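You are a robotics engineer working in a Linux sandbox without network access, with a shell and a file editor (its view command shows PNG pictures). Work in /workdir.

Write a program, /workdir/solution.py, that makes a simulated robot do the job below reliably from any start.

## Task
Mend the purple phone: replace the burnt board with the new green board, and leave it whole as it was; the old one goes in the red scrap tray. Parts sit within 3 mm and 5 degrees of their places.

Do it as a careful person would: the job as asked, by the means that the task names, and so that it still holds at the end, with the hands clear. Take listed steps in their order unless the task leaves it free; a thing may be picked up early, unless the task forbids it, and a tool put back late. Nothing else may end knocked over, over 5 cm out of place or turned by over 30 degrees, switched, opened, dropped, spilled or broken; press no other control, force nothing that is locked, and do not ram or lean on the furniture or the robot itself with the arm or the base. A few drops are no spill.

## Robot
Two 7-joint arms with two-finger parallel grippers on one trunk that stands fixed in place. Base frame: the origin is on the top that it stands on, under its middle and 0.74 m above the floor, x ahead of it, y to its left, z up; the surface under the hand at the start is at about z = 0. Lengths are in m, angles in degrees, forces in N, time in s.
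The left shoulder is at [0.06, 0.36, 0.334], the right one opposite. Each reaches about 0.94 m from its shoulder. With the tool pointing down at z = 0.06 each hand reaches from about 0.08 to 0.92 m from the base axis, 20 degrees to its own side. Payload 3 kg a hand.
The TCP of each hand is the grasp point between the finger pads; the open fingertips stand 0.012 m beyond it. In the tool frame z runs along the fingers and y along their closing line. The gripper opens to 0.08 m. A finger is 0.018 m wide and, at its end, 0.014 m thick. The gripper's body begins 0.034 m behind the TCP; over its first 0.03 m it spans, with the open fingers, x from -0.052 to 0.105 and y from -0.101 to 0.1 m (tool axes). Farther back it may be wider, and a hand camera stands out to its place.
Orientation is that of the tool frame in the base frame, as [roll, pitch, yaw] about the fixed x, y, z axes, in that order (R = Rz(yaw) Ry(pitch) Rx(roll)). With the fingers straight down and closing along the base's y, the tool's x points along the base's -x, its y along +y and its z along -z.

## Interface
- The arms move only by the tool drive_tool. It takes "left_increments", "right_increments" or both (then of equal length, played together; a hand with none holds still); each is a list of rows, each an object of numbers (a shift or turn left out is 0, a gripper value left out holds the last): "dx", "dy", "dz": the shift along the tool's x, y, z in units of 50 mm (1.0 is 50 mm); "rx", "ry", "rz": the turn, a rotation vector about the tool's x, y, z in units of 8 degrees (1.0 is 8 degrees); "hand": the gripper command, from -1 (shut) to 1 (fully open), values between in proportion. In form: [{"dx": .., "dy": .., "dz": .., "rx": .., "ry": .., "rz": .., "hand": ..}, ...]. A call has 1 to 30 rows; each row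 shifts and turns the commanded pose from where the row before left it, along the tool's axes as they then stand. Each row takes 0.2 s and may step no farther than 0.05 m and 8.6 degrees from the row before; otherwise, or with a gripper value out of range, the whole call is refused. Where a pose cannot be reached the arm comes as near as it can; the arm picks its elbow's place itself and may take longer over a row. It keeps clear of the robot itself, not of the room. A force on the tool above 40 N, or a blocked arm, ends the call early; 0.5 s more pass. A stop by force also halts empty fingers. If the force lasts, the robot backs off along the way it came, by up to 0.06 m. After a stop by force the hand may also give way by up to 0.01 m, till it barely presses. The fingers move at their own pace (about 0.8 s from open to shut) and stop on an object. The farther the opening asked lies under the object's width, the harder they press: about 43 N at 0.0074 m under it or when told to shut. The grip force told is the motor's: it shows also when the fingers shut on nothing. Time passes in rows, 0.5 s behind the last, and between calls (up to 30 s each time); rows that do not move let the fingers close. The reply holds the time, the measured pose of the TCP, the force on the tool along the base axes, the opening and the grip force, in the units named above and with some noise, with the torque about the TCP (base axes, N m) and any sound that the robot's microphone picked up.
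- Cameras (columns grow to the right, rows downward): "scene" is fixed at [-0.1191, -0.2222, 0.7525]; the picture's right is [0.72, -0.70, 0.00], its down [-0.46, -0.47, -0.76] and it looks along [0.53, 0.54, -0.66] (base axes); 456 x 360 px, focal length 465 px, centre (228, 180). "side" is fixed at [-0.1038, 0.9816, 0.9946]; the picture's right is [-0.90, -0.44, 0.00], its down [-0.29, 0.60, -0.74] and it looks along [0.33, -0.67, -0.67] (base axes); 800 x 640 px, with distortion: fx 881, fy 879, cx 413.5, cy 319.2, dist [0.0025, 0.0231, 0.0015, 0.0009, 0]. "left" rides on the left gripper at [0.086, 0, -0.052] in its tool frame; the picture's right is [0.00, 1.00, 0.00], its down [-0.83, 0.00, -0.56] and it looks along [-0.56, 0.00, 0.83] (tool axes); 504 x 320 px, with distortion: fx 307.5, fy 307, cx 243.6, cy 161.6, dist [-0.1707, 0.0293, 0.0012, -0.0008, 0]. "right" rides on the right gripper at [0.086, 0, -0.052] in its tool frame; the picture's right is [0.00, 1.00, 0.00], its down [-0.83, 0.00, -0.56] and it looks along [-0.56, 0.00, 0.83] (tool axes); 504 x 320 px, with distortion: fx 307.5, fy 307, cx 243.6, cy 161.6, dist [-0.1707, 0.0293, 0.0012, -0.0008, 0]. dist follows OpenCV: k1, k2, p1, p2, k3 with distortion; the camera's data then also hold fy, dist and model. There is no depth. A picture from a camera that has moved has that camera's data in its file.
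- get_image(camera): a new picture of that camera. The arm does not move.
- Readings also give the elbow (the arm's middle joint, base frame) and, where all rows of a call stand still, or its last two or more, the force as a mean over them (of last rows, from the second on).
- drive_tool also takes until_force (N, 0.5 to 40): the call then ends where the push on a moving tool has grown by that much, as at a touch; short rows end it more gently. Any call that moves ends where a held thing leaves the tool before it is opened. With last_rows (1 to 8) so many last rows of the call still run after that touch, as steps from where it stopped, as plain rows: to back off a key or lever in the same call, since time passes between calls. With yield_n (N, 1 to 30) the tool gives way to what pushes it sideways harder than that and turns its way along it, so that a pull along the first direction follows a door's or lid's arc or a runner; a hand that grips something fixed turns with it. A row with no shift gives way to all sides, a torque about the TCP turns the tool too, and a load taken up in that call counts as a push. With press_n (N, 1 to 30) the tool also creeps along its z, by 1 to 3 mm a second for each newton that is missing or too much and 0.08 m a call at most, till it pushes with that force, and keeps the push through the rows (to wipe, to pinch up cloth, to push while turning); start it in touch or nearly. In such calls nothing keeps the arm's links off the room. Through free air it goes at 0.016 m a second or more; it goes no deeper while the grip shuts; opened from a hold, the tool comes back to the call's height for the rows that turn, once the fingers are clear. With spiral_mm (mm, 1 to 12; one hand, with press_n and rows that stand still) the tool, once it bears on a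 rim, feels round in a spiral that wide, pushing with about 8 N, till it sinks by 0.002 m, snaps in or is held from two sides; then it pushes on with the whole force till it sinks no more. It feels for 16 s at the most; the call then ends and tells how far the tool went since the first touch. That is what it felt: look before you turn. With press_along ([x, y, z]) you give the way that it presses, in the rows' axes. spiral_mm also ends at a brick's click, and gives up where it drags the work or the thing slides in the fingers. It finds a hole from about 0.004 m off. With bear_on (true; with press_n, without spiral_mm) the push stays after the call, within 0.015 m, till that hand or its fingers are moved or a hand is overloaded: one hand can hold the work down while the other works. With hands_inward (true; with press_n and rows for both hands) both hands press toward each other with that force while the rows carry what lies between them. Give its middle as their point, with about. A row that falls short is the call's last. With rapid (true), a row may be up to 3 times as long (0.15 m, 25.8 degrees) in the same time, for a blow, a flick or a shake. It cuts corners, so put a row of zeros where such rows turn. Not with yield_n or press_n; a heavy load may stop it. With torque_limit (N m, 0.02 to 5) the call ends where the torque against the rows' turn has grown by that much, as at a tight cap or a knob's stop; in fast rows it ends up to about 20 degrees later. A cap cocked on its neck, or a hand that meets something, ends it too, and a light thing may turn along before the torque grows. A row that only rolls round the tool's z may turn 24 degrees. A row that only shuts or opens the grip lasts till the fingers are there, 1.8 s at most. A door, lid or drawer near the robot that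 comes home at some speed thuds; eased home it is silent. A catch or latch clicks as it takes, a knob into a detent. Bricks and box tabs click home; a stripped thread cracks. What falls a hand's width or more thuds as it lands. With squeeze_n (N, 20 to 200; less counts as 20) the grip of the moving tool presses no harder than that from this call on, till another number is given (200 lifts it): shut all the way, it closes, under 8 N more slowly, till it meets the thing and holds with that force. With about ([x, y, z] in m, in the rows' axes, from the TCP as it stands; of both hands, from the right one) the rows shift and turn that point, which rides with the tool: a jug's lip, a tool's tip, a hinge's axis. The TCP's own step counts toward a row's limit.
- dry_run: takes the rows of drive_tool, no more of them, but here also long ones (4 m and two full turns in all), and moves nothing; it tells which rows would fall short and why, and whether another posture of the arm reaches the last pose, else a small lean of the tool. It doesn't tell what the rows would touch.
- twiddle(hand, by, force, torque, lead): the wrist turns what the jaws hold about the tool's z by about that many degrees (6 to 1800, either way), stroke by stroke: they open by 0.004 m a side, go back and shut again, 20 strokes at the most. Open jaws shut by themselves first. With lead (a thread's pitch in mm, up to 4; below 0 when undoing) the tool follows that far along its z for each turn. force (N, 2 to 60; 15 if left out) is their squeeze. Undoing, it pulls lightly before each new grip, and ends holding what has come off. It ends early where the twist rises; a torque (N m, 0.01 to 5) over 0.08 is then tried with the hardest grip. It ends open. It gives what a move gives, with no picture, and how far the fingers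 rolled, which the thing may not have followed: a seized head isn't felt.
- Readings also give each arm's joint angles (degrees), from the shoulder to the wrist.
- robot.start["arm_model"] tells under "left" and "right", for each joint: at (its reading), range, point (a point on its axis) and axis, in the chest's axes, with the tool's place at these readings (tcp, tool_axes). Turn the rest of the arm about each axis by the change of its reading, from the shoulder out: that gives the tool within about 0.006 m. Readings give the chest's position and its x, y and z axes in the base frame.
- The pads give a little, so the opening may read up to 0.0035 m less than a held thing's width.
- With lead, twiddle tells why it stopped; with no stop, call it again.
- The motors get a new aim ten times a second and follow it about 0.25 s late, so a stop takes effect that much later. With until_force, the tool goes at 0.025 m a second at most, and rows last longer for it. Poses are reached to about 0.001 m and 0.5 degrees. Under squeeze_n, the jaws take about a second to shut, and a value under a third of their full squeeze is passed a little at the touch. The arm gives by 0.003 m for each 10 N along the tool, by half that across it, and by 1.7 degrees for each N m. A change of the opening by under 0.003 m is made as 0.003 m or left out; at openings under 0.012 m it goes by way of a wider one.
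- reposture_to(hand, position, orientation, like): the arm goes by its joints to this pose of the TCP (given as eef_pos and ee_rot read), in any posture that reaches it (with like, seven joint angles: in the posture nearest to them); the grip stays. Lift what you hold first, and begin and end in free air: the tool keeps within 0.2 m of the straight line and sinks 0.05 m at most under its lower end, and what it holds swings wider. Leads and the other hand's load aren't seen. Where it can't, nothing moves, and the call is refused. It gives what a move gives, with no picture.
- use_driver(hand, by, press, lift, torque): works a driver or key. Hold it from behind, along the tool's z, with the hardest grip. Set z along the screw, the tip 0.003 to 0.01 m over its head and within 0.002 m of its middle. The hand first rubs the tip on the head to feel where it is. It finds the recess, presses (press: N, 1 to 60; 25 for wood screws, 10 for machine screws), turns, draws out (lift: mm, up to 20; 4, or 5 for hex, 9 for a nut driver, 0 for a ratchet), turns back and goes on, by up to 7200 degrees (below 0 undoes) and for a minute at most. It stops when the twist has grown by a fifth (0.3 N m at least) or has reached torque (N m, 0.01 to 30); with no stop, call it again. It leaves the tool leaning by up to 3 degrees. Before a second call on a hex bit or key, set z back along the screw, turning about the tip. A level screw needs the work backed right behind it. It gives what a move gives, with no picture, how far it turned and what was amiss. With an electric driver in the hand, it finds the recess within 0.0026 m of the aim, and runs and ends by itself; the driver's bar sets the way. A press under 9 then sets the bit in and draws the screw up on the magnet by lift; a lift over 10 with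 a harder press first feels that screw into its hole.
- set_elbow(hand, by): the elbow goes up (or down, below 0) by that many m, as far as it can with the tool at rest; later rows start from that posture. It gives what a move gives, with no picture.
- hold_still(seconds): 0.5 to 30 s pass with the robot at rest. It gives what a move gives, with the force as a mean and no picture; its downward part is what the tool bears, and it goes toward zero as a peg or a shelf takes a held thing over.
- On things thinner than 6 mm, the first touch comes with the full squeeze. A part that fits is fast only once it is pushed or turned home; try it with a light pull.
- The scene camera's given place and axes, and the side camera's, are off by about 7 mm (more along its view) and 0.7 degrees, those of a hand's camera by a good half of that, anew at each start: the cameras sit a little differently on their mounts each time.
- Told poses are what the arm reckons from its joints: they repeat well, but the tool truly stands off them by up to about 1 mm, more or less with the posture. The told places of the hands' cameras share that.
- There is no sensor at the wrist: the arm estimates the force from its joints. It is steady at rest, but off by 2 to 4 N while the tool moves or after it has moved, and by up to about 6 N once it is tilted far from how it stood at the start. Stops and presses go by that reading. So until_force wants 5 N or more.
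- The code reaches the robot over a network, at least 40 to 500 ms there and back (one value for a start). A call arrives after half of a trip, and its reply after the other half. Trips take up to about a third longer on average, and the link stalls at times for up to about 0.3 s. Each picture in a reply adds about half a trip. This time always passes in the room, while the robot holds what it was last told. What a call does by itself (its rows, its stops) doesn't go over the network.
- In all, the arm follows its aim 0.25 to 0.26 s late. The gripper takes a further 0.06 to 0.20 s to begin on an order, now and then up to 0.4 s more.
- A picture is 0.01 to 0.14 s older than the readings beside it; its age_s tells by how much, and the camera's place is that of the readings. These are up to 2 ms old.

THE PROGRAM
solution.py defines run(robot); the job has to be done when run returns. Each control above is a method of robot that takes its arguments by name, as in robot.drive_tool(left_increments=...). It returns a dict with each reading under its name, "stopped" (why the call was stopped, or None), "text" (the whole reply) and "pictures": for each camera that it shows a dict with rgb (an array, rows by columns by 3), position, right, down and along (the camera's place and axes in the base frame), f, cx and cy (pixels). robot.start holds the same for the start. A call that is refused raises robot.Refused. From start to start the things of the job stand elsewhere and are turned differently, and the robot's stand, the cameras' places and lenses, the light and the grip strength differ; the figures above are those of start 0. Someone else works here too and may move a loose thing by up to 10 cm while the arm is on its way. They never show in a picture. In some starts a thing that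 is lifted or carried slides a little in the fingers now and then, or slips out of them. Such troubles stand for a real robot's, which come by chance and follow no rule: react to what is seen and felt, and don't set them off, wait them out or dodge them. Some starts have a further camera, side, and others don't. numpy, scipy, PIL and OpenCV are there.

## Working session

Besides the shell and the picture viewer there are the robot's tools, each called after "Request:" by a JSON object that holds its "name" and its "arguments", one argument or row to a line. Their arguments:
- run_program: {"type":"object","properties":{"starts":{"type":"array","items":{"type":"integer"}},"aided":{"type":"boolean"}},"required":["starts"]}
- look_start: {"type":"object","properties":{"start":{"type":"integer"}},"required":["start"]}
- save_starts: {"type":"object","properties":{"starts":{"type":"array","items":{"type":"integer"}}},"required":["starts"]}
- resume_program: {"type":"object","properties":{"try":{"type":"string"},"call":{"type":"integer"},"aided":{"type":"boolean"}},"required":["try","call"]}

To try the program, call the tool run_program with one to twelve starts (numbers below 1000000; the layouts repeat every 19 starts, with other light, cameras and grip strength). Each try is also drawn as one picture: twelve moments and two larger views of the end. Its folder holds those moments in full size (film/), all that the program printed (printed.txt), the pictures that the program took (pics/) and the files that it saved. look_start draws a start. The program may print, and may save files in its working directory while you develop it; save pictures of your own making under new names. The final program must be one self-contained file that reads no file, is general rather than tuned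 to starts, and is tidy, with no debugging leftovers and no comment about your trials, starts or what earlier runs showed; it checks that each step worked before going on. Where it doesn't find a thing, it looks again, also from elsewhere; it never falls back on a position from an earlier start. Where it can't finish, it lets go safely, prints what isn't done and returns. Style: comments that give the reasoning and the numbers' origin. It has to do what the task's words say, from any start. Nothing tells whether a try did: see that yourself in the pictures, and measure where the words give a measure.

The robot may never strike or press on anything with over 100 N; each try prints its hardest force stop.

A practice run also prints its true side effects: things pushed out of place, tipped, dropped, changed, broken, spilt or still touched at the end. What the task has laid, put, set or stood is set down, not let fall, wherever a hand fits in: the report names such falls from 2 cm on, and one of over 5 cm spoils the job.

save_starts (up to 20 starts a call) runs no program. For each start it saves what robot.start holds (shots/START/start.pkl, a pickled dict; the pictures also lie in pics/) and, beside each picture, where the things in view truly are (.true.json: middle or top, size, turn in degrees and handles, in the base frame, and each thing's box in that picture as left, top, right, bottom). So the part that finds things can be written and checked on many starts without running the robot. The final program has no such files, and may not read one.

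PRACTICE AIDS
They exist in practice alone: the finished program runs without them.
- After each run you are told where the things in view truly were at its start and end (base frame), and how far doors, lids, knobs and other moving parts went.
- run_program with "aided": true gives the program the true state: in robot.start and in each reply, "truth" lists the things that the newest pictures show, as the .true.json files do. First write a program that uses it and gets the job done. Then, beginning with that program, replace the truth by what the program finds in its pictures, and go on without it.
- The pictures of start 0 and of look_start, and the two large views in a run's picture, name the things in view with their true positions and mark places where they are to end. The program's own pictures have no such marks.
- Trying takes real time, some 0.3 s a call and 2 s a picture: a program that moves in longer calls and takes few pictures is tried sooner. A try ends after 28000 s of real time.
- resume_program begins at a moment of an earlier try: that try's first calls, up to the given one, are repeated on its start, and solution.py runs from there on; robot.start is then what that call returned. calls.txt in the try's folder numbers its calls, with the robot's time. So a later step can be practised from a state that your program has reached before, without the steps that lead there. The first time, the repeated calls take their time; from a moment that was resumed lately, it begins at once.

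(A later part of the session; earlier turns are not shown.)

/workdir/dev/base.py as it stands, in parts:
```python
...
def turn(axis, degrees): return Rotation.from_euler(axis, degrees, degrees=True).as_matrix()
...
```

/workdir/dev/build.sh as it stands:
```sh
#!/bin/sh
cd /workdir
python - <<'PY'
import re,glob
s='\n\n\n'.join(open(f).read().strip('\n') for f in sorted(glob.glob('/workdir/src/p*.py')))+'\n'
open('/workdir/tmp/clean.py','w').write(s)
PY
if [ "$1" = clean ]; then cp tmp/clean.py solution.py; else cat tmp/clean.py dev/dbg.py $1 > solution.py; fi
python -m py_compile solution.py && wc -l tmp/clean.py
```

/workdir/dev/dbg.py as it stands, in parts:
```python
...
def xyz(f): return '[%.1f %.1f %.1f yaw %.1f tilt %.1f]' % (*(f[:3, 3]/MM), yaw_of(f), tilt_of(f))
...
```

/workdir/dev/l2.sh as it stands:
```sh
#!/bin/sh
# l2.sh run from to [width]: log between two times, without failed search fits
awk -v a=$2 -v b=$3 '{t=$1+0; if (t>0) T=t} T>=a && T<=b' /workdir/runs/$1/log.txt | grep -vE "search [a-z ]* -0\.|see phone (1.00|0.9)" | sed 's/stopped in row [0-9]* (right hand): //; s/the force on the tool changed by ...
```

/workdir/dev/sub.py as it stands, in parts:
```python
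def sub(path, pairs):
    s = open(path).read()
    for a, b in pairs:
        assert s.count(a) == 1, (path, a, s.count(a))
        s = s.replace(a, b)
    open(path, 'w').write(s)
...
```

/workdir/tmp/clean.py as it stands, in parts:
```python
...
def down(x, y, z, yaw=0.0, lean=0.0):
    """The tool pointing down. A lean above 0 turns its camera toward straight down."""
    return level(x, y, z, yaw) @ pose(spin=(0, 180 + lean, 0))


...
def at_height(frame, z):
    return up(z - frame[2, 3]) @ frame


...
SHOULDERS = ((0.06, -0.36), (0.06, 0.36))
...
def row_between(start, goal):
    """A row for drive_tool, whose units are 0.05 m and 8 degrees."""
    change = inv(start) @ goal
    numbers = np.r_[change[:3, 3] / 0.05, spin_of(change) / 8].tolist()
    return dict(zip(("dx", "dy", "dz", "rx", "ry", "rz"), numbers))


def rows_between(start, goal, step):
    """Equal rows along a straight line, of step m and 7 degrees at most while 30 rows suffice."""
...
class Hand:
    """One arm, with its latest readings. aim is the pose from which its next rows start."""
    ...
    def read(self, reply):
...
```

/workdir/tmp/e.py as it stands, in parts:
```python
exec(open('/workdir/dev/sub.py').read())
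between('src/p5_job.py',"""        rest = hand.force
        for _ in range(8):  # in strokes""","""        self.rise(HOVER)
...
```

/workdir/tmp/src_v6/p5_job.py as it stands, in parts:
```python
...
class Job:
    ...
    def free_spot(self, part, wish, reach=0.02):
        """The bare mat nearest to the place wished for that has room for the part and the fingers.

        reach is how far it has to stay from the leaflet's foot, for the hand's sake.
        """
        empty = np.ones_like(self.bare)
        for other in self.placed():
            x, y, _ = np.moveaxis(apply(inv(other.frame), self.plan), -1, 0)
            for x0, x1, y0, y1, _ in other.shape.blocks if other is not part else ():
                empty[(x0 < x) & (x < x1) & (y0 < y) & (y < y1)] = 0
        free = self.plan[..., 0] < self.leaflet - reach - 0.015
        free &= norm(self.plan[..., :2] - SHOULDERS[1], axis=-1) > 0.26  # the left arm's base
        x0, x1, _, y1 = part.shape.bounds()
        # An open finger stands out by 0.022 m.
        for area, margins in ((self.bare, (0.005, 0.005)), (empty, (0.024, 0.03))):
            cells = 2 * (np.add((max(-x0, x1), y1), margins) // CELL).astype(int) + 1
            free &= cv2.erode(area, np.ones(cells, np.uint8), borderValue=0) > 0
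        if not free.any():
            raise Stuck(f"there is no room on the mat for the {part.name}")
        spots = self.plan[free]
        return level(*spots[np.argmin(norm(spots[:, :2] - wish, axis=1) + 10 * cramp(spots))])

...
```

```bash
cd /workdir; dev/l2.sh 063_start447 675 900 190; echo; dev/l2.sh 063_start449 715 900 190
```

```text
 685.6 heard: thud -> open 0
 685.6 stop: stopped in row 9 (left hand): the held thing left the tool; the commanded pose is now the [351.7 191.9 190.7 yaw -100.8 tilt 35.9] F [ 2.1 -0.6 1. ] gap 0.0115
new board: it left the fingers; trying again
 707.6 HUNT new board
 714.5 #64 hunt/search search new board(U) 0.80 [275.0 260.0 -0.1 yaw -128.0 tilt 0.0] T ([0.271, 0.255, 0.003], 52.0, 180)
 714.5 TAKE new board
 714.5 grasp [ 0. -0. 13.6] turn 180 rel tilt 0 tool [275.0 260.0 13.5 yaw 52.0 tilt 0.0] room 0.015 bite 4.5
 749.4 #66 see new board(U) 1.00 [275.5 260.5 -0.2 yaw -128.2 tilt 0.0] T ([0.271, 0.255, 0.003], 52.0, 180)
 749.4 grasp [ 0. -0. 13.6] turn 180 rel tilt 0 tool [275.5 260.5 13.4 yaw 51.8 tilt 0.0] room 0.015 bite 4.5
 755.7 #67 see new board(U) 1.00 [275.4 260.9 -0.2 yaw -128.0 tilt 0.0] T ([0.271, 0.255, 0.003], 52.0, 180)
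 758.5 #68 take see new board(U) 0.67 [275.5 260.1 43.6 yaw -128.1 tilt 0.6] T ([0.271, 0.254, 0.047], 52.0, 180)
 758.5 gap 45.2 hold [ -0.9 -0. 0.3 -0.1 0. 179.8] F [ 0.9 -0.1 -2.5]
 758.5 TURN_OVER new board
 770.0 #69 turn_over/hand_over see new board(U) 0.64 [382.2 0.8 191.0 yaw -116.5 tilt 89.9] T ([0.374, -0.003, 0.19], -33.0, 91)
 800.0 heard: thud -> open 0
new board: the arm fell short; trying again
 829.0 HUNT new board
 837.2 #70 hunt/search search new board 0.91 [349.2 306.8 -0.1 yaw 30.2 tilt 0.0] T ([0.356, 0.31, 0.003], 30.0, 0)
 837.2 #70 hunt/search search new board(U) -0.14 [342.8 303.1 13.4 yaw 30.2 tilt 0.0] d T ([0.356, 0.31, 0.003], 30.0, 0)
 837.2 TAKE new board
 837.2 grasp [-1.8 18. 14.3] turn 90 rel tilt 0 tool [338.6 321.4 14.3 yaw 120.2 tilt 0.0] room 0.015 bite 3.8
 881.1 #72 see new board 0.92 [348.7 308.2 -0.1 yaw 30.4 tilt 0.0] T ([0.356, 0.31, 0.003], 30.0, 0)
 881.1 grasp [-1.8 18. 14.4] turn 90 rel tilt 0 tool [338.0 322.8 14.3 yaw 120.4 tilt 0.0] room 0.015 bite 3.7
 887.4 #73 see new board 0.72 [348.7 308.0 -0.1 yaw 30.5 tilt 0.0] T ([0.356, 0.31, 0.003], 30.0, 0)
 890.4 #74 take see new board 0.74 [348.8 308.2 43.7 yaw 30.5 tilt 0.3] T ([0.356, 0.31, 0.047], 31.0, 0)
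 890.4 gap 7.6 hold [-2.5 18.3 0.9 0.1 0.1 90.3] F [-0.1 0.3 -5. ]
 890.4 INSERT new board
new board: it has to be gripped anew
 890.4 LAY_ASIDE new board
 892.2 #75 insert/lay_aside/carry see new board 0.85 [319.2 315.6 44.1 yaw 0.2 tilt 0.3] T ([0.326, 0.314, 0.048], 0.0, 0)
 898.4 stop: touch [317.4 333.8 13.5 yaw 90.0 tilt 0.1] F [-0.6 1. -0.9] gap 0.0076
 898.4 release at [317.4 333.8 13.5 yaw 90.0 tilt 0.1] part-seat [ 47.5 266.5 -32.1 0.1 -0.1 -0.7] hold [18.2 -2.5 1. 0.1 -0.1 90.2]

 725.1 stop: stopped in row 7 (left hand): the held thing left the tool; the commanded pose is now the [326.7 317.5 52.6 yaw -73.1 tilt 0.4] F [ 1. -2. -1.] gap 0.0112
new board: it left the fingers; trying again
 741.6 HUNT new board
 749.0 #64 hunt/search search new board(U) 0.79 [347.0 341.0 -0.6 yaw 17.3 tilt 0.0] T ([0.353, 0.343, 0.003], 197.0, 180)
 749.0 TAKE new board
 783.3 #66 see new board(U) 1.00 [347.1 340.9 -0.7 yaw 17.1 tilt 0.0] T ([0.353, 0.343, 0.003], 197.0, 180)
 790.1 #67 see new board(U) 0.99 [346.9 341.0 -0.8 yaw 17.2 tilt 0.0] T ([0.353, 0.343, 0.003], 197.0, 180)
 793.1 #68 take see new board(U) 0.75 [344.3 340.5 44.6 yaw 17.3 tilt 0.2] T ([0.353, 0.344, 0.047], 197.0, 180)
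 793.1 gap 45.1 hold [ 2.9 0.1 -0.6 0. 0.1 -0.1] F [-0.8 -0.9 0.3]
 793.1 TURN_OVER new board
 806.8 #69 turn_over/hand_over see new board(U) 0.86 [380.1 0.5 192.6 yaw 150.5 tilt 89.9] T ([0.39, -0.001, 0.19], 140.0, 90)
 842.1 stop: stopped in row 10 (left hand): touch [352.5 335.2 12.3 yaw -89.9 tilt 0.1] F [-0.3 -0.7 0.8] gap 0.0303
 858.9 TAKE new board
 865.6 #70 see new board 1.00 [346.7 337.0 -0.3 yaw -1.3 tilt 0.0] T ([0.353, 0.337, 0.003], -1.0, 0)
 872.6 #71 see new board 1.00 [346.5 337.2 -0.5 yaw -1.4 tilt 0.0] T ([0.353, 0.337, 0.003], -1.0, 0)
 875.9 #72 take see new board 1.00 [347.3 335.9 44.1 yaw -1.1 tilt 0.2] T ([0.353, 0.336, 0.047], -1.0, 0)
 875.9 gap 44.9 hold [-0.6 0.1 0.1 0.2 0.1 -0.2] F [-1.7 1. -0.5]
 875.9 INSERT new board
 879.8 #73 insert/line_up/carry see new board 0.99 [273.6 49.9 42.7 yaw -0.2 tilt 0.3] T ([0.28, 0.05, 0.046], 0.0, 0)
 881.9 #74 insert/line_up see new board 0.96 [273.5 49.8 38.9 yaw 0.2 tilt 0.2] T ([0.28, 0.05, 0.042], 0.0, 0)
 886.1 stop: touch [273.4 49.4 45.7 yaw 0.1 tilt 0.7] F [-2.2 0. 2.1] gap 0.0449
 890.5 heard: snap -> open 4
 891.5 press 24 from z 45.7 -0.1:[0, 0, 2] -0.1:[-1, -1, 5] -0.2:[-1, -2, 8] -0.3:[0, -3, 12] -1.1:[-2, -2, 12] -1.1:[1, 0, 3]
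 891.5 release at [273.1 49.3 44.6 yaw -0.2 tilt 0.6] part-seat [-0.2 -0. 0.1 0.2 -0.1 -0.1] hold [-0.7 0. 0.3 0.4 -0.1 -0.1]
 895.9 #75 insert/press_home see new board 0.91 [273.9 49.7 30.7 yaw -0.3 tilt 0.0] T ([0.28, 0.05, 0.034], 0.0, 0)
 895.9 TAKE speaker
 899.3 #76 see speaker 1.00 [270.3 -69.7 -0.3 yaw -0.2 tilt 0.0] T ([0.27, -0.069, 0.002], 0.0, 0)
```

```bash
cd /workdir; awk '$2>765 && $2<830' runs/063_start447/calls.txt | tr '\n' ';'; echo; awk '$2>803 && $2<860' runs/063_start449/calls.txt | tr '\n' ';'; ls runs/063_start447 | head -20
```

```text
449 766.8 s drive_tool;450 770.0 s drive_tool;451 770.1 s get_image;452 773.6 s drive_tool;453 777.1 s drive_tool;454 778.5 s drive_tool;455 780.6 s drive_tool;456 781.6 s drive_tool;457 782.6 s drive_tool;458 784.0 s drive_tool;459 785.6 s drive_tool;460 788.8 s drive_tool;461 791.0 s reposture_to;462 797.4 s drive_tool;463 798.2 s drive_tool;464 799.0 s drive_tool;465 800.0 s drive_tool;466 801.5 s drive_tool;467 802.5 s drive_tool;468 805.3 s drive_tool;469 808.5 s drive_tool;470 811.7 s drive_tool;471 814.9 s drive_tool;472 817.7 s drive_tool;473 822.4 s reposture_to;474 823.7 s drive_tool;475 824.5 s drive_tool;476 828.0 s reposture_to;477 829.0 s drive_tool;
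442 803.3 s drive_tool;443 806.8 s drive_tool;444 806.9 s get_image;445 810.3 s drive_tool;446 814.8 s drive_tool;447 816.8 s drive_tool;448 818.9 s drive_tool;449 820.2 s drive_tool;450 821.3 s drive_tool;451 822.8 s drive_tool;452 824.5 s drive_tool;453 827.8 s drive_tool;454 830.4 s reposture_to;455 833.9 s drive_tool;456 837.3 s drive_tool;457 839.4 s drive_tool;458 842.1 s drive_tool;459 843.7 s drive_tool;460 845.2 s drive_tool;461 847.5 s drive_tool;462 850.8 s drive_tool;463 853.4 s reposture_to;464 854.4 s drive_tool;465 855.3 s drive_tool;466 858.9 s reposture_to;467 859.5 s dry_run;calls.txt
film
film.png
log.txt
pics
printed.txt
q.pkl
solution.py
views.pkl
```

```bash
cd /workdir; cat > dev/t1.py <<'E'

def run(robot):
    P = builtins.print
    L = Hand(robot, 'left')
    P(xyz(L.tool), np.round(L.tool[:3, :3], 2).tolist(), L.joints, L.gap)
    for x, y in ((0.275, 0.26), (0.33, 0.31), (0.35, 0.34), (0.35, 0.2)):
      for yaw in (-90, 90, 0):
        g = down(x, y, 0.19, yaw)
        t = robot.dry_run(left_increments=[row_between(L.tool, g), row_between(g, at_height(g, 0.013))])['text']
        P(x, y, yaw, t[:230].replace('\n', ' '))
E
dev/build.sh dev/t1.py
```

```text
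1585 tmp/clean.py
```

Request:
{"name": "resume_program", "arguments": {
  "try": "063_start447",
  "call": 461
}}

```text
start 447: the program ran to its end; ended at 792 s after 12 calls; force stops 0; side effects: ph board is still touched; picture: runs/064_start447/film.png
truly, at the start (base frame, m): new green board middle [0.223, 0.186, 0.016], turned -122.0 degrees; purple back cover middle [0.325, 0.05, 0.035], turned -90.0 degrees; scrap top [0.38, 0.205, 0.004], turned -90.0 degrees; leaflet middle [0.578, -0.041, 0.133], turned -80.0 degrees; red scrap tray middle [0.38, 0.205, 0.01], turned -90.0 degrees; clamped phone middle [0.329, 0.05, 0.019], turned -90.0 degrees; port board rest middle [0.221, 0.187, 0.007], turned -122.0 degrees
truly, at the end (base frame, m): new green board middle [0.375, -0.003, 0.19], turned -124.0 degrees; white speaker bar middle [0.27, -0.07, 0.002], turned -90.0 degrees; black aerial cover middle [0.315, -0.07, 0.004], turned -90.0 degrees; purple back cover middle [0.385, -0.164, 0.005], turned -90.0 degrees; burnt board middle [0.38, 0.205, 0.007], turned 89.0 degrees; scrap top [0.38, 0.205, 0.004], turned -90.0 degrees; clamped phone middle [0.329, 0.049, 0.019], turned -90.0 degrees; leaflet middle [0.578, -0.041, 0.133], turned -80.0 degrees; red scrap tray middle [0.38, 0.205, 0.01], turned -90.0 degrees; port board rest middle [0.221, 0.187, 0.007], turned -122.0 degrees; white torch plate middle [0.255, -0.657, 0.015], turned -90.0 degrees; blue contact plate middle [0.255, -0.695, 0.015], turned -90.0 degrees; power board rest middle [0.345, -0.68, 0.007], turned -90.0 degrees; grey foam pad middle [0.414, -0.705, 0.015], turned -90.0 degrees; black socket plate middle [0.255, -0.733, 0.015], turned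 -90.0 degrees; grey plate rest middle [0.255, -0.695, 0.005], turned -90.0 degrees
[375.5 4.8 191.2 yaw -91.6 tilt 90.0] [[0.01, 1.0, -0.03], [0.0, -0.03, -1.0], [-1.0, 0.01, -0.0]] [30.4, 12.8, -4.1, 151.5, 114.2, 84.3, -165.8] 0.0302
0.275 0.26 -90 left hand would fall short: row 1, 2 (row 1: the arm would meet the robot's body; short by 0.065 m and 21.0 degrees; another posture of the arm reaches the last pose)
0.275 0.26 90 left hand would fall short: row 1, 2 (row 1: the arm would meet the robot's body; short by 0.013 m and 8.0 degrees; another posture of the arm reaches the last pose)
0.275 0.26 0 left hand would fall short: row 1 (row 1: joint 5, 6 at its end (1 is at the shoulder); short by 0.015 m and 7.0 degrees; another posture of the arm reaches the last pose)
0.33 0.31 -90 every row is in reach
0.33 0.31 90 left hand would fall short: row 1, 2 (row 1: the arm would meet the robot's body; short by 0.013 m and 7.0 degrees; another posture of the arm reaches the last pose)
0.33 0.31 0 left hand would fall short: row 1 (row 1: joint 5, 6 at its end (1 is at the shoulder); short by 0.021 m and 8.0 degrees; another posture of the arm reaches the last pose)
0.35 0.34 -90 every row is in reach
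0.35 0.34 90 left hand would fall short: row 1, 2 (row 1: the arm would meet the robot's body; short by 0.014 m and 7.0 degrees; another posture of the arm reaches the last pose)
0.35 0.34 0 left hand would fall short: row 1 (row 1: joint 5, 6 at its end (1 is at the shoulder); short by 0.027 m and 10.0 degrees; another posture of the arm reaches the last pose)
0.35 0.2 -90 every row is in reach
0.35 0.2 90 every row is in reach
0.35 0.2 0 every row is in reach
```

```bash
cd /workdir; grep -H "left hand): the force on the tool changed" runs/063*/log.txt runs/054*/log.txt runs/05[5-8]*/log.txt | sed 's/stop:.*; the//; s/runs.//; s/.log.txt//' | cut -c1-110; grep -c TURN_OVER runs/05[4-8]*/log.txt runs/063*/log.txt; grep -H "fell short" runs/05[0-9]*/log.txt runs/06*/log.txt | cut -c1-120
```

```text
063_start447: 140.8      c [389.8 -75.1 12.4 yaw -86.6 tilt 0.1] F [-0.8 -0.5  1.6] gap 0.0601
063_start447: 249.4       [389.9 -75.2 12.5 yaw -90.1 tilt 0.0] F [-0.3  0.1  0.2] gap 0.0601
063_start447: 347.5      c [269.1 -69.4 12.3 yaw -151.4 tilt 0.2] F [0.9 0.3 1.4] gap 0.0085
063_start447: 457.8       [269.7 -70.0 12.3 yaw -179.8 tilt 0.1] F [1.2 0.2 0.1] gap 0.0473
063_start447: 560.5       [325.9 314.8 12.3 yaw -51.9 tilt 0.0] F [-0.6 -0.8  5.3] gap 0.0304
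063_start448: 141.8      c [385.3 -69.7 15.9 yaw -67.0 tilt 0.1] F [-0.1 -1.   0.8] gap 0.0599
063_start448: 254.3       [385.8 -70.2 12.9 yaw -90.0 tilt 0.0] F [0.3 1.5 1.8] gap 0.0599
063_start448: 353.1       [270.3 -70.1 12.7 yaw -44.6 tilt 0.3] F [0.9 0.  2.8] gap 0.0081
063_start448: 469.2       [269.7 -70.7 12.9 yaw 179.9 tilt 0.0] F [ 0.8 -1.   1.7] gap 0.0474
063_start448: 573.9       [320.1 265.1 12.3 yaw -130.5 tilt 0.2] F [ 0.2 -1.   1.2] gap 0.0303
063_start448: 732.1       [321.7 271.6 12.5 yaw -75.6 tilt 0.0] F [0.4 0.  1.5] gap 0.0303
063_start448: 842.2       [322.3 270.0 12.4 yaw -89.7 tilt 0.1] F [ 0.4 -0.8  1.4] gap 0.0303
063_start449: 159.2       [390.3 -74.6 12.8 yaw -91.7 tilt 0.0] F [-1.6 -0.7  0.4] gap 0.06
063_start449: 271.2       [391.1 -69.9 12.7 yaw -89.9 tilt 0.1] F [-0.4  1.5 -0.4] gap 0.0602
063_start449: 374.8       [269.8 -69.2 12.8 yaw -100.8 tilt 0.4] F [-0.7  2.5  0.9] gap 0.0085
063_start449: 487.9       [270.1 -70.0 12.8 yaw -90.1 tilt 0.2] F [-0.4 -0.2  0.6] gap 0.0082
063_start449: 591.0       [325.1 315.3 12.0 yaw -39.8 tilt 0.2] F [0.2 0.  2.7] gap 0.0303
063_start449: 842.1       [352.5 335.2 12.3 yaw -89.9 tilt 0.1] F [-0.3 -0.7  0.8] gap 0.0303
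054_start16: 186.7       [385.3 -25.0 12.3 yaw -141.4 tilt 0.0] F [ 1.4  0.5 -0.5] gap 0.06
054_start16: 293.1       [385.7 -24.8 12.6 yaw 179.9 tilt 0.3] F [ 0.9  0.6 -0.2] gap 0.0431
054_start16: 406.1      c [269.7 -20.0 12.4 yaw -135.0 tilt 0.3] F [-2.3 -0.5  0.1] gap 0.0086
054_start16: 508.3       [269.9 -20.2 12.3 yaw 179.8 tilt 0.1] F [-0.8  1.3 -1. ] gap 0.0475
054_start16: 618.2       [203.4 -21.7 12.4 yaw -153.5 tilt 0.2] F [ 1.3  1.  -1. ] gap 0.0304
054_start16: 765.7       [205.1 -9.7 12.3 yaw -43.0 tilt 0.1] F [ 0.9 -0.7 -2.8] gap 0.0304
054_start2: 139.5       [390.8 25.1 12.1 yaw -105.8 tilt 0.1] F [0.4 0.  1.8] gap 0.0602
054_start2: 283.8       [390.3 19.2 12.8 yaw -90.0 tilt 0.0] F [-1.1  0.3 -0.1] gap 0.0598
054_start2: 380.4      c [269.9 30.3 12.3 yaw -109.2 tilt 0.2] F [-0.5 -0.7  1.4] gap 0.0088
054_start2: 477.2       [270.3 30.2 12.1 yaw -90.1 tilt 0.0] F [-1.2 -1.6  0.3] gap 0.0088
054_start2: 575.9       [240.1 -40.1 12.1 yaw -49.9 tilt 0.1] F [-1.6 -1.7  2.9] gap 0.0304
054_start2: 697.9       [238.0 -38.9 12.1 yaw -27.8 tilt 0.0] F [-0.7 -2.5  2.5] gap 0.0304
054_start2: 792.9       [242.3 -45.2 12.3 yaw -90.1 tilt 0.1] F [-0.6 -0.5  2. ] gap 0.0301
056_start423: 460.0       [275.8 -65.5 12.4 yaw -180.0 tilt 0.0] F [-0.7  1.7  2. ] gap 0.0476
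056_start423: 830.9       [275.0 -64.9 12.4 yaw -89.9 tilt 0.3] F [-1.   2.4 -0.1] gap 0.0082
056_start425: 363.6       [280.0 -64.5 13.1 yaw 180.0 tilt 0.0] F [-0.8  0.1  1.9] gap 0.0472
056_start429: 757.0      c [275.7 -64.8 13.7 yaw -89.9 tilt 0.1] F [-0.3  1.1  1.2] gap 0.0081
056_start431: 577.7       [297.4 159.8 12.3 yaw -89.8 tilt 0.2] F [-1.  -0.6  0.3] gap 0.0304
058_start421: 382.2       [354.4 -65.4 12.9 yaw 179.9 tilt 0.1] F [-1.6  0.5  0.9] gap 0.0472
058_start423: 393.2       [260.3 -64.9 12.4 yaw -90.1 tilt 0.1] F [-1.   2.3  2.1] gap 0.0082
058_start431: 778.2       [269.9 -65.0 13.0 yaw 179.7 tilt 0.2] F [-0.1 -0.5  0.2] gap 0.0471
runs/054_start16/log.txt:7
runs/054_start2/log.txt:8
runs/055_start421/log.txt:0
runs/055_start429/log.txt:0
runs/055_start433/log.txt:0
runs/055_start434/log.txt:1
runs/056_start421/log.txt:0
runs/056_start423/log.txt:2
runs/056_start425/log.txt:1
runs/056_start429/log.txt:1
runs/056_start431/log.txt:1
runs/056_start434/log.txt:0
runs/057_start421/log.txt:0
runs/058_start421/log.txt:1
runs/058_start423/log.txt:1
runs/058_start431/log.txt:1
runs/058_start434/log.txt:0
runs/063_start447/log.txt:7
runs/063_start448/log.txt:7
runs/063_start449/log.txt:7
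runs/053_start414/log.txt:new board: the arm fell short; trying again
runs/063_start447/log.txt:new board: the arm fell short; trying again
```

```bash
cd /workdir; cat > dev/t1.py <<'E'

def run(robot):
    P = builtins.print
    L = Hand(robot, 'left')
    for x in (0.2, 0.24, 0.28, 0.31, 0.33, 0.35, 0.38, 0.41):
        s = ''
        for y in (-0.25, -0.15, -0.05, 0.05, 0.15, 0.2, 0.25, 0.28, 0.31, 0.34, 0.37):
            g = down(x, y, 0.19, -90)
            rows = rows_between(L.tool, g, 0.03)[:22] 
            t = robot.dry_run(left_increments=rows + rows_between(g, at_height(g, 0.013), 0.03))['text']
            s += ' %s%.2f' % ('X' if 'short' in t else '.', np.hypot(x - 0.06, y - 0.36))
        P(x, s)
E
dev/build.sh dev/t1.py; dev/l2.sh 053_start414 0 9999 170 | grep -B6 -A6 "fell short"
```

```text
1585 tmp/clean.py
 150.2 release at [374.5 254.9 17.5 yaw 0.3 tilt 0.2] part-seat [100.6 155.7 -27. 0.2 0. -0.1] hold [-0. -0.1 -0. -0.1 0.1 0.3]
 153.3 #32 scrap/set_down see burnt board 0.96 [375.2 254.9 3.8 yaw -0.2 tilt 0.0] T ([0.381, 0.255, 0.007], 0.0, 0)
 153.3 #33 scrap/in_tray see scrap tray 0.98 [381.5 254.9 0.1 yaw -0.0 tilt 0.0] T ([0.38, 0.255, 0.01], 0.0, 0)
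 153.3 TAKE new board
 156.8 #34 see new board 0.95 [265.9 308.4 13.3 yaw -25.5 tilt 0.0] T ([0.272, 0.305, 0.016], -25.0, 0)
 164.3 #35 see new board 0.97 [266.0 308.3 13.1 yaw -25.5 tilt 0.0] T ([0.272, 0.305, 0.016], -25.0, 0)
new board: the arm fell short; trying again
 168.4 INSERT new board
 172.0 #36 insert/line_up/carry see new board 0.99 [275.3 99.3 42.5 yaw 0.0 tilt 0.1] T ([0.282, 0.1, 0.045], 0.0, 0)
 173.6 #37 insert/line_up see new board 0.99 [274.7 98.5 39.6 yaw 0.5 tilt 0.2] T ([0.281, 0.099, 0.043], 1.0, 0)
 177.8 stop: touch [272.7 98.7 47.1 yaw 0.3 tilt 0.4] F [-0.6 0.3 0.1] gap 0.0449
 182.4 heard: snap -> open 4
 183.4 press 24 from z 47.1 0.0:[-1, 0, 2] -0.1:[-1, -1, 5] -0.2:[0, -1, 10] -0.3:[-1, -2, 12] -0.4:[-2, -2, 15] -1.2:[-1, -2, 16] -1.2:[0, 1, 5]
```

Request:
{"name": "resume_program", "arguments": {
  "try": "063_start447",
  "call": 461
}}

```text
start 447: the program ran to its end; ended at 799 s after 88 calls; force stops 0; side effects: ph board is still touched; picture: runs/065_start447/film.png
truly, at the start (base frame, m): new green board middle [0.223, 0.186, 0.016], turned -122.0 degrees; purple back cover middle [0.325, 0.05, 0.035], turned -90.0 degrees; scrap top [0.38, 0.205, 0.004], turned -90.0 degrees; leaflet middle [0.578, -0.041, 0.133], turned -80.0 degrees; red scrap tray middle [0.38, 0.205, 0.01], turned -90.0 degrees; clamped phone middle [0.329, 0.05, 0.019], turned -90.0 degrees; port board rest middle [0.221, 0.187, 0.007], turned -122.0 degrees
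truly, at the end (base frame, m): new green board middle [0.375, -0.003, 0.19], turned -122.0 degrees; white speaker bar middle [0.27, -0.07, 0.002], turned -90.0 degrees; silver battery pack middle [0.39, -0.075, 0.003], turned -90.0 degrees; black aerial cover middle [0.315, -0.07, 0.004], turned -90.0 degrees; purple back cover middle [0.385, -0.164, 0.005], turned -90.0 degrees; burnt board middle [0.38, 0.205, 0.007], turned 89.0 degrees; scrap top [0.38, 0.205, 0.004], turned -90.0 degrees; clamped phone middle [0.329, 0.049, 0.019], turned -90.0 degrees; leaflet middle [0.578, -0.041, 0.133], turned -80.0 degrees; red scrap tray middle [0.38, 0.205, 0.01], turned -90.0 degrees; port board rest middle [0.221, 0.187, 0.007], turned -122.0 degrees; white torch plate middle [0.255, -0.657, 0.015], turned -90.0 degrees; blue contact plate middle [0.255, -0.695, 0.015], turned -90.0 degrees; power board rest middle [0.345, -0.68, 0.007], turned -90.0 degrees; grey foam pad middle [0.414, -0.705, 0.015], turned -90.0 degrees; black socket plate middle [0.255, -0.733, 0.015], turned -90.0 degrees
0.2  X0.63 .0.53 .0.43 .0.34 X0.25 X0.21 X0.18 X0.16 X0.15 X0.14 X0.14
0.24  X0.64 .0.54 .0.45 .0.36 .0.28 X0.24 X0.21 X0.20 X0.19 X0.18 X0.18
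0.28  .0.65 .0.56 .0.47 .0.38 .0.30 .0.27 X0.25 X0.23 X0.23 X0.22 X0.22
0.31  .0.66 .0.57 .0.48 .0.40 .0.33 .0.30 .0.27 X0.26 X0.25 X0.25 X0.25
0.33  .0.67 .0.58 .0.49 .0.41 .0.34 .0.31 .0.29 .0.28 .0.27 .0.27 .0.27
0.35  .0.68 .0.59 .0.50 .0.42 .0.36 .0.33 .0.31 .0.30 .0.29 .0.29 .0.29
0.38  .0.69 .0.60 .0.52 .0.45 .0.38 .0.36 .0.34 .0.33 .0.32 .0.32 .0.32
0.41  .0.70 .0.62 .0.54 .0.47 .0.41 .0.38 .0.37 .0.36 .0.35 .0.35 .0.35
```

```bash
cd /workdir; python - <<'E'
exec(open('dev/sub.py').read())
sub('src/p5_job.py', [('''        free &= norm(self.plan[..., :2] - SHOULDERS[1], axis=-1) > 0.26  # the left arm's base
''','''        # Within 0.27 m of its shoulder the left hand can't point down, nor the right one turn.
        free &= norm(self.plan[..., :2] - SHOULDERS[1], axis=-1) > 0.29
''')])
E
dev/build.sh dev/drop.py
```

```text
1586 tmp/clean.py
```

Request:
{"name": "run_program", "arguments": {
  "starts": [450,451,452,453,454,455,456,457],
  "aided": true
}}

```text
start 450: the program ran to its end; ended at 2259 s after 861 calls; force stops 0; side effects: none; picture: runs/066_start450/film.png
truly, at the start (base frame, m): new green board middle [0.209, 0.169, 0.016], turned -110.0 degrees; purple back cover middle [0.325, 0.05, 0.035], turned -90.0 degrees; scrap top [0.38, 0.205, 0.004], turned -90.0 degrees; leaflet middle [0.579, -0.024, 0.133], turned -92.0 degrees; red scrap tray middle [0.38, 0.205, 0.01], turned -90.0 degrees; port board rest middle [0.207, 0.169, 0.007], turned -110.0 degrees
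truly, at the end (base frame, m): new green board middle [0.273, 0.048, 0.03], turned -88.0 degrees; white speaker bar middle [0.302, -0.001, 0.02], turned -96.0 degrees; silver battery pack middle [0.39, -0.075, 0.003], turned -90.0 degrees; black aerial cover middle [0.316, -0.07, 0.004], turned -90.0 degrees; purple back cover middle [0.385, -0.164, 0.005], turned -90.0 degrees; burnt board middle [0.38, 0.207, 0.007], turned -90.0 degrees; scrap top [0.38, 0.205, 0.004], turned -90.0 degrees; clamped phone middle [0.353, 0.053, 0.019], turned -88.0 degrees; red scrap tray middle [0.38, 0.205, 0.01], turned -90.0 degrees; leaflet middle [0.583, -0.024, 0.133], turned -93.0 degrees; port board rest middle [0.207, 0.169, 0.007], turned -110.0 degrees
59 s: back cover: dropped [([19, -71, 17], 0.0, 23)]
266 s: aerial: dropped [([-33, -58, 13], -1.0, 13)]
352 s: battery: dropped [([-2, -9, 38], 0.0, 2)]
436 s: speaker: dropped [([-51, -72, 12], -1.0, 25)]
523 s: burnt board: dropped [([5, 79, 11], 0.0, 20)]
621 s: new board: dropped [([-76, 69, 13], -11.0, 26)]
677 s: new board: it has to be gripped anew
743 s: speaker: dropped [([-40, -40, 31], -3.0, 91)]
1156 s: speaker: it left the fingers
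1202 s: speaker: the fingers did not get round it
1487 s: speaker: it left the fingers
1541 s: speaker: the fingers closed to 28 mm
1996 s: speaker: it left the fingers
2190 s: speaker: it left the fingers
2256 s: speaker: it left the fingers
2257 s: Stopped: the speaker could not be handled. Not done: put in the speaker; put in the batter

start 451: the program ran to its end; ended at 654 s after 428 calls; force stops 0; side effects: none; picture: runs/066_start451/film.png
truly, at the start (base frame, m): new green board middle [0.276, 0.197, 0.016], turned -83.0 degrees; purple back cover middle [0.325, 0.05, 0.035], turned -90.0 degrees; scrap top [0.38, 0.205, 0.004], turned -90.0 degrees; leaflet middle [0.606, 0.017, 0.133], turned -85.0 degrees; clamped phone middle [0.329, 0.05, 0.019], turned -90.0 degrees; red scrap tray middle [0.38, 0.205, 0.01], turned -90.0 degrees; port board rest middle [0.274, 0.197, 0.007], turned -83.0 degrees
truly, at the end (base frame, m): new green board middle [0.356, 0.314, 0.003], turned -90.0 degrees; white speaker bar middle [0.27, -0.069, 0.002], turned -90.0 degrees; silver battery pack middle [0.391, -0.071, 0.003], turned -91.0 degrees; black aerial cover middle [0.316, -0.07, 0.004], turned -90.0 degrees; purple back cover middle [0.384, -0.165, 0.005], turned -90.0 degrees; burnt board middle [0.379, 0.206, 0.007], turned -90.0 degrees; scrap top [0.38, 0.205, 0.004], turned -90.0 degrees; red scrap tray middle [0.38, 0.205, 0.01], turned -90.0 degrees; port board rest middle [0.274, 0.197, 0.007], turned -83.0 degrees; clamped phone middle [0.328, 0.049, 0.019], turned -90.0 degrees; leaflet middle [0.606, 0.017, 0.133], turned -85.0 degrees
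50 s: back cover: dropped [([18, -79, 14], 1.0, 18)]
127 s: aerial: dropped [([-4, -111, 4], -4.0, 0)]
202 s: battery: dropped [([24, -71, 13], 0.0, 28)]
284 s: speaker: dropped [([-55, -112, 2], 8.0, 0)]
364 s: burnt board: dropped [([5, 76, 11], 0.0, 22)]
445 s: new board: dropped [([-43, 20, 36], 3.0, 6)]
492 s: new board: it has to be gripped anew
521 s: new board: it has to be gripped anew
545 s: new board: it has to be gripped anew
568 s: new board: it has to be gripped anew
592 s: new board: it has to be gripped anew
615 s: new board: it has to be gripped anew
639 s: new board: it has to be gripped anew
650 s: Stopped: the new board could not be handled. Not done: put in the new board; put in the sp

start 452: the program ran to its end; ended at 675 s after 394 calls; force stops 0; side effects: none; picture: runs/066_start452/film.png
truly, at the start (base frame, m): new green board middle [0.272, 0.305, 0.016], turned -115.0 degrees; purple back cover middle [0.325, 0.1, 0.035], turned -90.0 degrees; scrap top [0.38, 0.255, 0.004], turned -90.0 degrees; leaflet middle [0.591, 0.223, 0.133], turned -91.0 degrees; red scrap tray middle [0.38, 0.255, 0.01], turned -90.0 degrees; port board rest middle [0.27, 0.306, 0.007], turned -115.0 degrees; clamped phone middle [0.329, 0.1, 0.019], turned -90.0 degrees
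truly, at the end (base frame, m): new green board middle [0.272, 0.305, 0.016], turned -115.0 degrees; black aerial cover middle [0.317, -0.019, 0.004], turned -89.0 degrees; purple back cover middle [0.385, -0.115, 0.005], turned -90.0 degrees; burnt board middle [0.379, 0.256, 0.007], turned -90.0 degrees; scrap top [0.38, 0.256, 0.004], turned -90.0 degrees; port board rest middle [0.27, 0.306, 0.007], turned -115.0 degrees; red scrap tray middle [0.38, 0.256, 0.01], turned -90.0 degrees; clamped phone middle [0.329, 0.1, 0.019], turned -90.0 degrees; leaflet middle [0.591, 0.223, 0.133], turned -91.0 degrees
56 s: back cover: dropped [([30, -111, 6], 0.0, 0)]
135 s: aerial: dropped [([-44, -24, 36], 0.0, 24)]
184 s: aerial: the fingers did not get round it
267 s: battery: dropped [([11, -37, 30], 0.0, 33)]
316 s: battery: it left the fingers
409 s: speaker: dropped [([-34, -53, 19], 21.0, 177)]
582 s: burnt board: dropped [([-28, 56, 19], 0.0, 0)]
668 s: new board: the arm fell short
671 s: Stopped: the new board was not found. Not done: put in the new board; put in the speaker;

start 453: the program ran to its end; ended at 772 s after 455 calls; force stops 1, the hardest at 40 N; side effects: none; picture: runs/066_start453/film.png
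truly, at the start (base frame, m): new green board middle [0.166, 0.218, 0.016], turned -89.0 degrees; purple back cover middle [0.275, 0.1, 0.035], turned -90.0 degrees; scrap top [0.33, 0.255, 0.004], turned -90.0 degrees; leaflet middle [0.569, 0.176, 0.133], turned -91.0 degrees; red scrap tray middle [0.33, 0.255, 0.01], turned -90.0 degrees; clamped phone middle [0.279, 0.1, 0.019], turned -90.0 degrees; port board rest middle [0.164, 0.218, 0.007], turned -89.0 degrees
truly, at the end (base frame, m): new green board middle [0.229, 0.096, 0.034], turned -89.0 degrees; white speaker bar middle [0.229, 0.096, 0.035], turned -89.0 degrees; silver battery pack middle [0.29, 0.059, 0.029], turned -89.0 degrees; black aerial cover middle [0.316, -0.024, 0.004], turned -90.0 degrees; purple back cover middle [0.384, -0.114, 0.005], turned -90.0 degrees; burnt board middle [0.331, 0.256, 0.007], turned -90.0 degrees; scrap top [0.33, 0.256, 0.004], turned -90.0 degrees; clamped phone middle [0.277, 0.097, 0.019], turned -89.0 degrees; port board rest middle [0.164, 0.218, 0.007], turned -89.0 degrees; red scrap tray middle [0.33, 0.256, 0.01], turned -90.0 degrees; leaflet middle [0.569, 0.176, 0.133], turned -91.0 degrees
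51 s: back cover: dropped [([12, -69, 17], 8.0, 20)]
130 s: aerial: dropped [([-42, -31, 31], 32.0, 27)]
212 s: battery: dropped [([9, -16, 37], 1.0, 3)]
290 s: speaker: dropped [([-23, -68, 13], 0.0, 27)]
337 s: LIMIT ['take', 'approach']
382 s: burnt board: dropped [([-22, 73, 12], 1.0, 24)]
465 s: new board: it has to be gripped anew
466 s: new board: dropped [([-148, 77, 3], 38.0, 180)]
657 s: speaker: dropped [([-37, -36, 29], 7.0, 29)]
735 s: battery: dropped [([17, -37, 29], 1.0, 31)]
743 s: Stopped: the battery is out of reach. Not done: put in the battery; put in the aerial; put

start 454: the program ran to its end; ended at 1003 s after 449 calls; force stops 0; side effects: none; picture: runs/066_start454/film.png
truly, at the start (base frame, m): new green board middle [0.292, 0.204, 0.016], turned -79.0 degrees; purple back cover middle [0.325, 0.05, 0.035], turned -90.0 degrees; scrap top [0.38, 0.205, 0.004], turned -90.0 degrees; leaflet middle [0.552, 0.034, 0.133], turned -93.0 degrees; red scrap tray middle [0.38, 0.205, 0.01], turned -90.0 degrees; clamped phone middle [0.329, 0.05, 0.019], turned -90.0 degrees; port board rest middle [0.289, 0.203, 0.007], turned -79.0 degrees
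truly, at the end (base frame, m): new green board middle [0.292, 0.204, 0.016], turned -79.0 degrees; white speaker bar middle [0.35, 0.121, 0.012], turned -103.0 degrees; silver battery pack middle [0.255, -0.064, 0.003], turned -90.0 degrees; black aerial cover middle [0.318, -0.069, 0.004], turned -91.0 degrees; purple back cover middle [0.284, -0.167, 0.005], turned -91.0 degrees; burnt board middle [0.281, 0.05, 0.034], turned -90.0 degrees; scrap top [0.38, 0.205, 0.004], turned -90.0 degrees; clamped phone middle [0.329, 0.05, 0.019], turned -90.0 degrees; red scrap tray middle [0.38, 0.205, 0.01], turned -90.0 degrees; leaflet middle [0.552, 0.034, 0.133], turned -93.0 degrees; port board rest middle [0.289, 0.203, 0.007], turned -79.0 degrees
53 s: back cover: dropped [([6, -70, 16], 4.0, 21)]
132 s: aerial: dropped [([-17, -94, 4], 6.0, 0)]
216 s: battery: dropped [([54, -99, 3], 0.0, 0)]
299 s: speaker: dropped [([17, -85, 5], 5.0, 90)]
742 s: speaker: the left fingers closed to 4 mm
782 s: speaker: the left fingers closed to 4 mm
823 s: speaker: the left fingers closed to 4 mm
863 s: speaker: the left fingers closed to 4 mm
904 s: speaker: the left fingers closed to 4 mm
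944 s: speaker: the left fingers closed to 4 mm
986 s: speaker: the left fingers closed to 4 mm
986 s: Stopped: the speaker could not be handled. Not done: take off the speaker; scrap the burnt

start 455: the program ran to its end; ended at 801 s after 475 calls; force stops 0; side effects: none; picture: runs/066_start455/film.png
truly, at the start (base frame, m): new green board middle [0.283, 0.231, 0.016], turned -112.0 degrees; purple back cover middle [0.325, 0.05, 0.035], turned -90.0 degrees; scrap top [0.38, 0.205, 0.004], turned -90.0 degrees; leaflet middle [0.586, 0.052, 0.133], turned -93.0 degrees; red scrap tray middle [0.38, 0.205, 0.01], turned -90.0 degrees; port board rest middle [0.281, 0.232, 0.007], turned -112.0 degrees; clamped phone middle [0.329, 0.05, 0.019], turned -90.0 degrees
truly, at the end (base frame, m): new green board middle [0.357, 0.315, 0.003], turned -90.0 degrees; silver battery pack middle [0.39, -0.07, 0.003], turned -90.0 degrees; black aerial cover middle [0.315, -0.07, 0.004], turned -90.0 degrees; purple back cover middle [0.385, -0.165, 0.005], turned -90.0 degrees; burnt board middle [0.38, 0.206, 0.007], turned -90.0 degrees; scrap top [0.38, 0.206, 0.004], turned -90.0 degrees; red scrap tray middle [0.38, 0.206, 0.01], turned -90.0 degrees; port board rest middle [0.281, 0.232, 0.007], turned -112.0 degrees; clamped phone middle [0.329, 0.05, 0.019], turned -90.0 degrees; leaflet middle [0.586, 0.052, 0.133], turned -93.0 degrees
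56 s: back cover: dropped [([28, -120, 5], -4.0, 0)]
138 s: aerial: dropped [([-20, -101, 4], -1.0, 0)]
222 s: battery: dropped [([26, -56, 18], 0.0, 0)]
306 s: speaker: dropped [([-33, -54, 18], 22.0, 178)]
485 s: burnt board: dropped [([-32, 23, 37], 1.0, 14)]
565 s: new board: dropped [([-44, 119, 3], -17.0, 0)]
620 s: new board: it has to be gripped anew
650 s: new board: it has to be gripped anew
676 s: new board: it has to be gripped anew
705 s: new board: it has to be gripped anew
730 s: new board: it has to be gripped anew
758 s: new board: it has to be gripped anew
784 s: new board: it has to be gripped anew
796 s: Stopped: the new board could not be handled. Not done: put in the new board; put in the sp

start 456: the program ran to its end; ended at 1221 s after 710 calls; force stops 1, the hardest at 40 N; side effects: none; picture: runs/066_start456/film.png
truly, at the start (base frame, m): new green board middle [0.239, 0.234, 0.016], turned -79.0 degrees; purple back cover middle [0.325, 0.1, 0.035], turned -90.0 degrees; scrap top [0.38, 0.255, 0.004], turned -90.0 degrees; leaflet middle [0.582, 0.171, 0.133], turned -93.0 degrees; clamped phone middle [0.329, 0.1, 0.019], turned -90.0 degrees; red scrap tray middle [0.38, 0.255, 0.01], turned -90.0 degrees; green battery cell middle [0.362, -0.305, 0.013], turned -90.0 degrees; green battery cell middle [0.324, -0.305, 0.013], turned -90.0 degrees; port board rest middle [0.237, 0.234, 0.007], turned -79.0 degrees; white cell rest middle [0.305, -0.305, 0.003], turned -90.0 degrees; green battery cell middle [0.286, -0.305, 0.013], turned -90.0 degrees
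truly, at the end (base frame, m): new green board middle [0.275, 0.095, 0.034], turned -88.0 degrees; purple back cover middle [0.318, 0.096, 0.035], turned -88.0 degrees; burnt board middle [0.381, 0.255, 0.007], turned -90.0 degrees; scrap top [0.38, 0.256, 0.004], turned -90.0 degrees; clamped phone middle [0.322, 0.096, 0.019], turned -88.0 degrees; port board rest middle [0.237, 0.234, 0.007], turned -79.0 degrees; red scrap tray middle [0.38, 0.256, 0.01], turned -90.0 degrees; leaflet middle [0.582, 0.171, 0.133], turned -93.0 degrees; green battery cell middle [0.324, -0.305, 0.013], turned -90.0 degrees; green battery cell middle [0.286, -0.305, 0.013], turned -90.0 degrees; green battery cell middle [0.362, -0.305, 0.013], turned -90.0 degrees; white cell rest middle [0.305, -0.305, 0.003], turned -90.0 degrees; green battery cell middle [0.248, -0.305, 0.013], turned -90.0 degrees
56 s: back cover: dropped [([6, -66, 18], 4.0, 24)]
178 s: LIMIT ['approach', 'drag']
258 s: aerial: dropped [([-50, -3, 38], 0.0, 6)]
341 s: battery: dropped [([11, -37, 29], -2.0, 31)]
428 s: speaker: dropped [([-50, -95, 2], 175.0, 180)]
602 s: burnt board: it left the fingers
628 s: burnt board: dropped [([-39, 11, 36], 4.0, 9)]
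711 s: new board: dropped [([-54, 57, 18], 5.0, 0)]
766 s: new board: it has to be gripped anew
836 s: speaker: dropped [([-43, -10, 35], 2.0, 0)]
939 s: battery: dropped [([-1, -8, 37], 2.0, 2)]
1028 s: aerial: dropped [([-29, -33, 31], 24.0, 27)]
1118 s: back cover: dropped [([33, -106, 5], 5.0, 0)]
1166 s: back cover: it has to be gripped anew
1216 s: OK

start 457: the program ran to its end; ended at 762 s after 468 calls; force stops 0; side effects: none; picture: runs/066_start457/film.png
truly, at the start (base frame, m): new green board middle [0.255, 0.213, 0.016], turned -77.0 degrees; purple back cover middle [0.325, 0.05, 0.035], turned -90.0 degrees; scrap top [0.38, 0.205, 0.004], turned -90.0 degrees; leaflet middle [0.562, -0.013, 0.133], turned -86.0 degrees; red scrap tray middle [0.38, 0.205, 0.01], turned -90.0 degrees; port board rest middle [0.253, 0.212, 0.007], turned -77.0 degrees
truly, at the end (base frame, m): new green board middle [0.356, 0.315, 0.003], turned -90.0 degrees; white speaker bar middle [0.27, -0.07, 0.002], turned 90.0 degrees; silver battery pack middle [0.38, -0.07, 0.003], turned -90.0 degrees; black aerial cover middle [0.315, -0.069, 0.004], turned -90.0 degrees; purple back cover middle [0.385, -0.164, 0.005], turned -90.0 degrees; burnt board middle [0.38, 0.205, 0.007], turned -90.0 degrees; scrap top [0.38, 0.206, 0.004], turned -90.0 degrees; red scrap tray middle [0.38, 0.206, 0.01], turned -90.0 degrees; port board rest middle [0.253, 0.212, 0.007], turned -77.0 degrees; clamped phone middle [0.329, 0.05, 0.019], turned -90.0 degrees; leaflet middle [0.562, -0.013, 0.133], turned -86.0 degrees
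55 s: back cover: dropped [([23, -86, 14], 0.0, 16)]
133 s: aerial: dropped [([-27, -61, 12], -6.0, 19)]
214 s: battery: dropped [([50, -95, 3], 0.0, 0)]
297 s: speaker: dropped [([-54, -117, 2], 6.0, 180)]
461 s: burnt board: dropped [([-24, 108, 3], -13.0, 180)]
539 s: new board: dropped [([-59, 120, 5], 5.0, 5)]
593 s: new board: it has to be gripped anew
621 s: new board: it has to be gripped anew
646 s: new board: it has to be gripped anew
670 s: new board: it has to be gripped anew
696 s: new board: it has to be gripped anew
721 s: new board: it has to be gripped anew
745 s: new board: it has to be gripped anew
758 s: Stopped: the new board could not be handled. Not done: put in the new board; put in the sp
```

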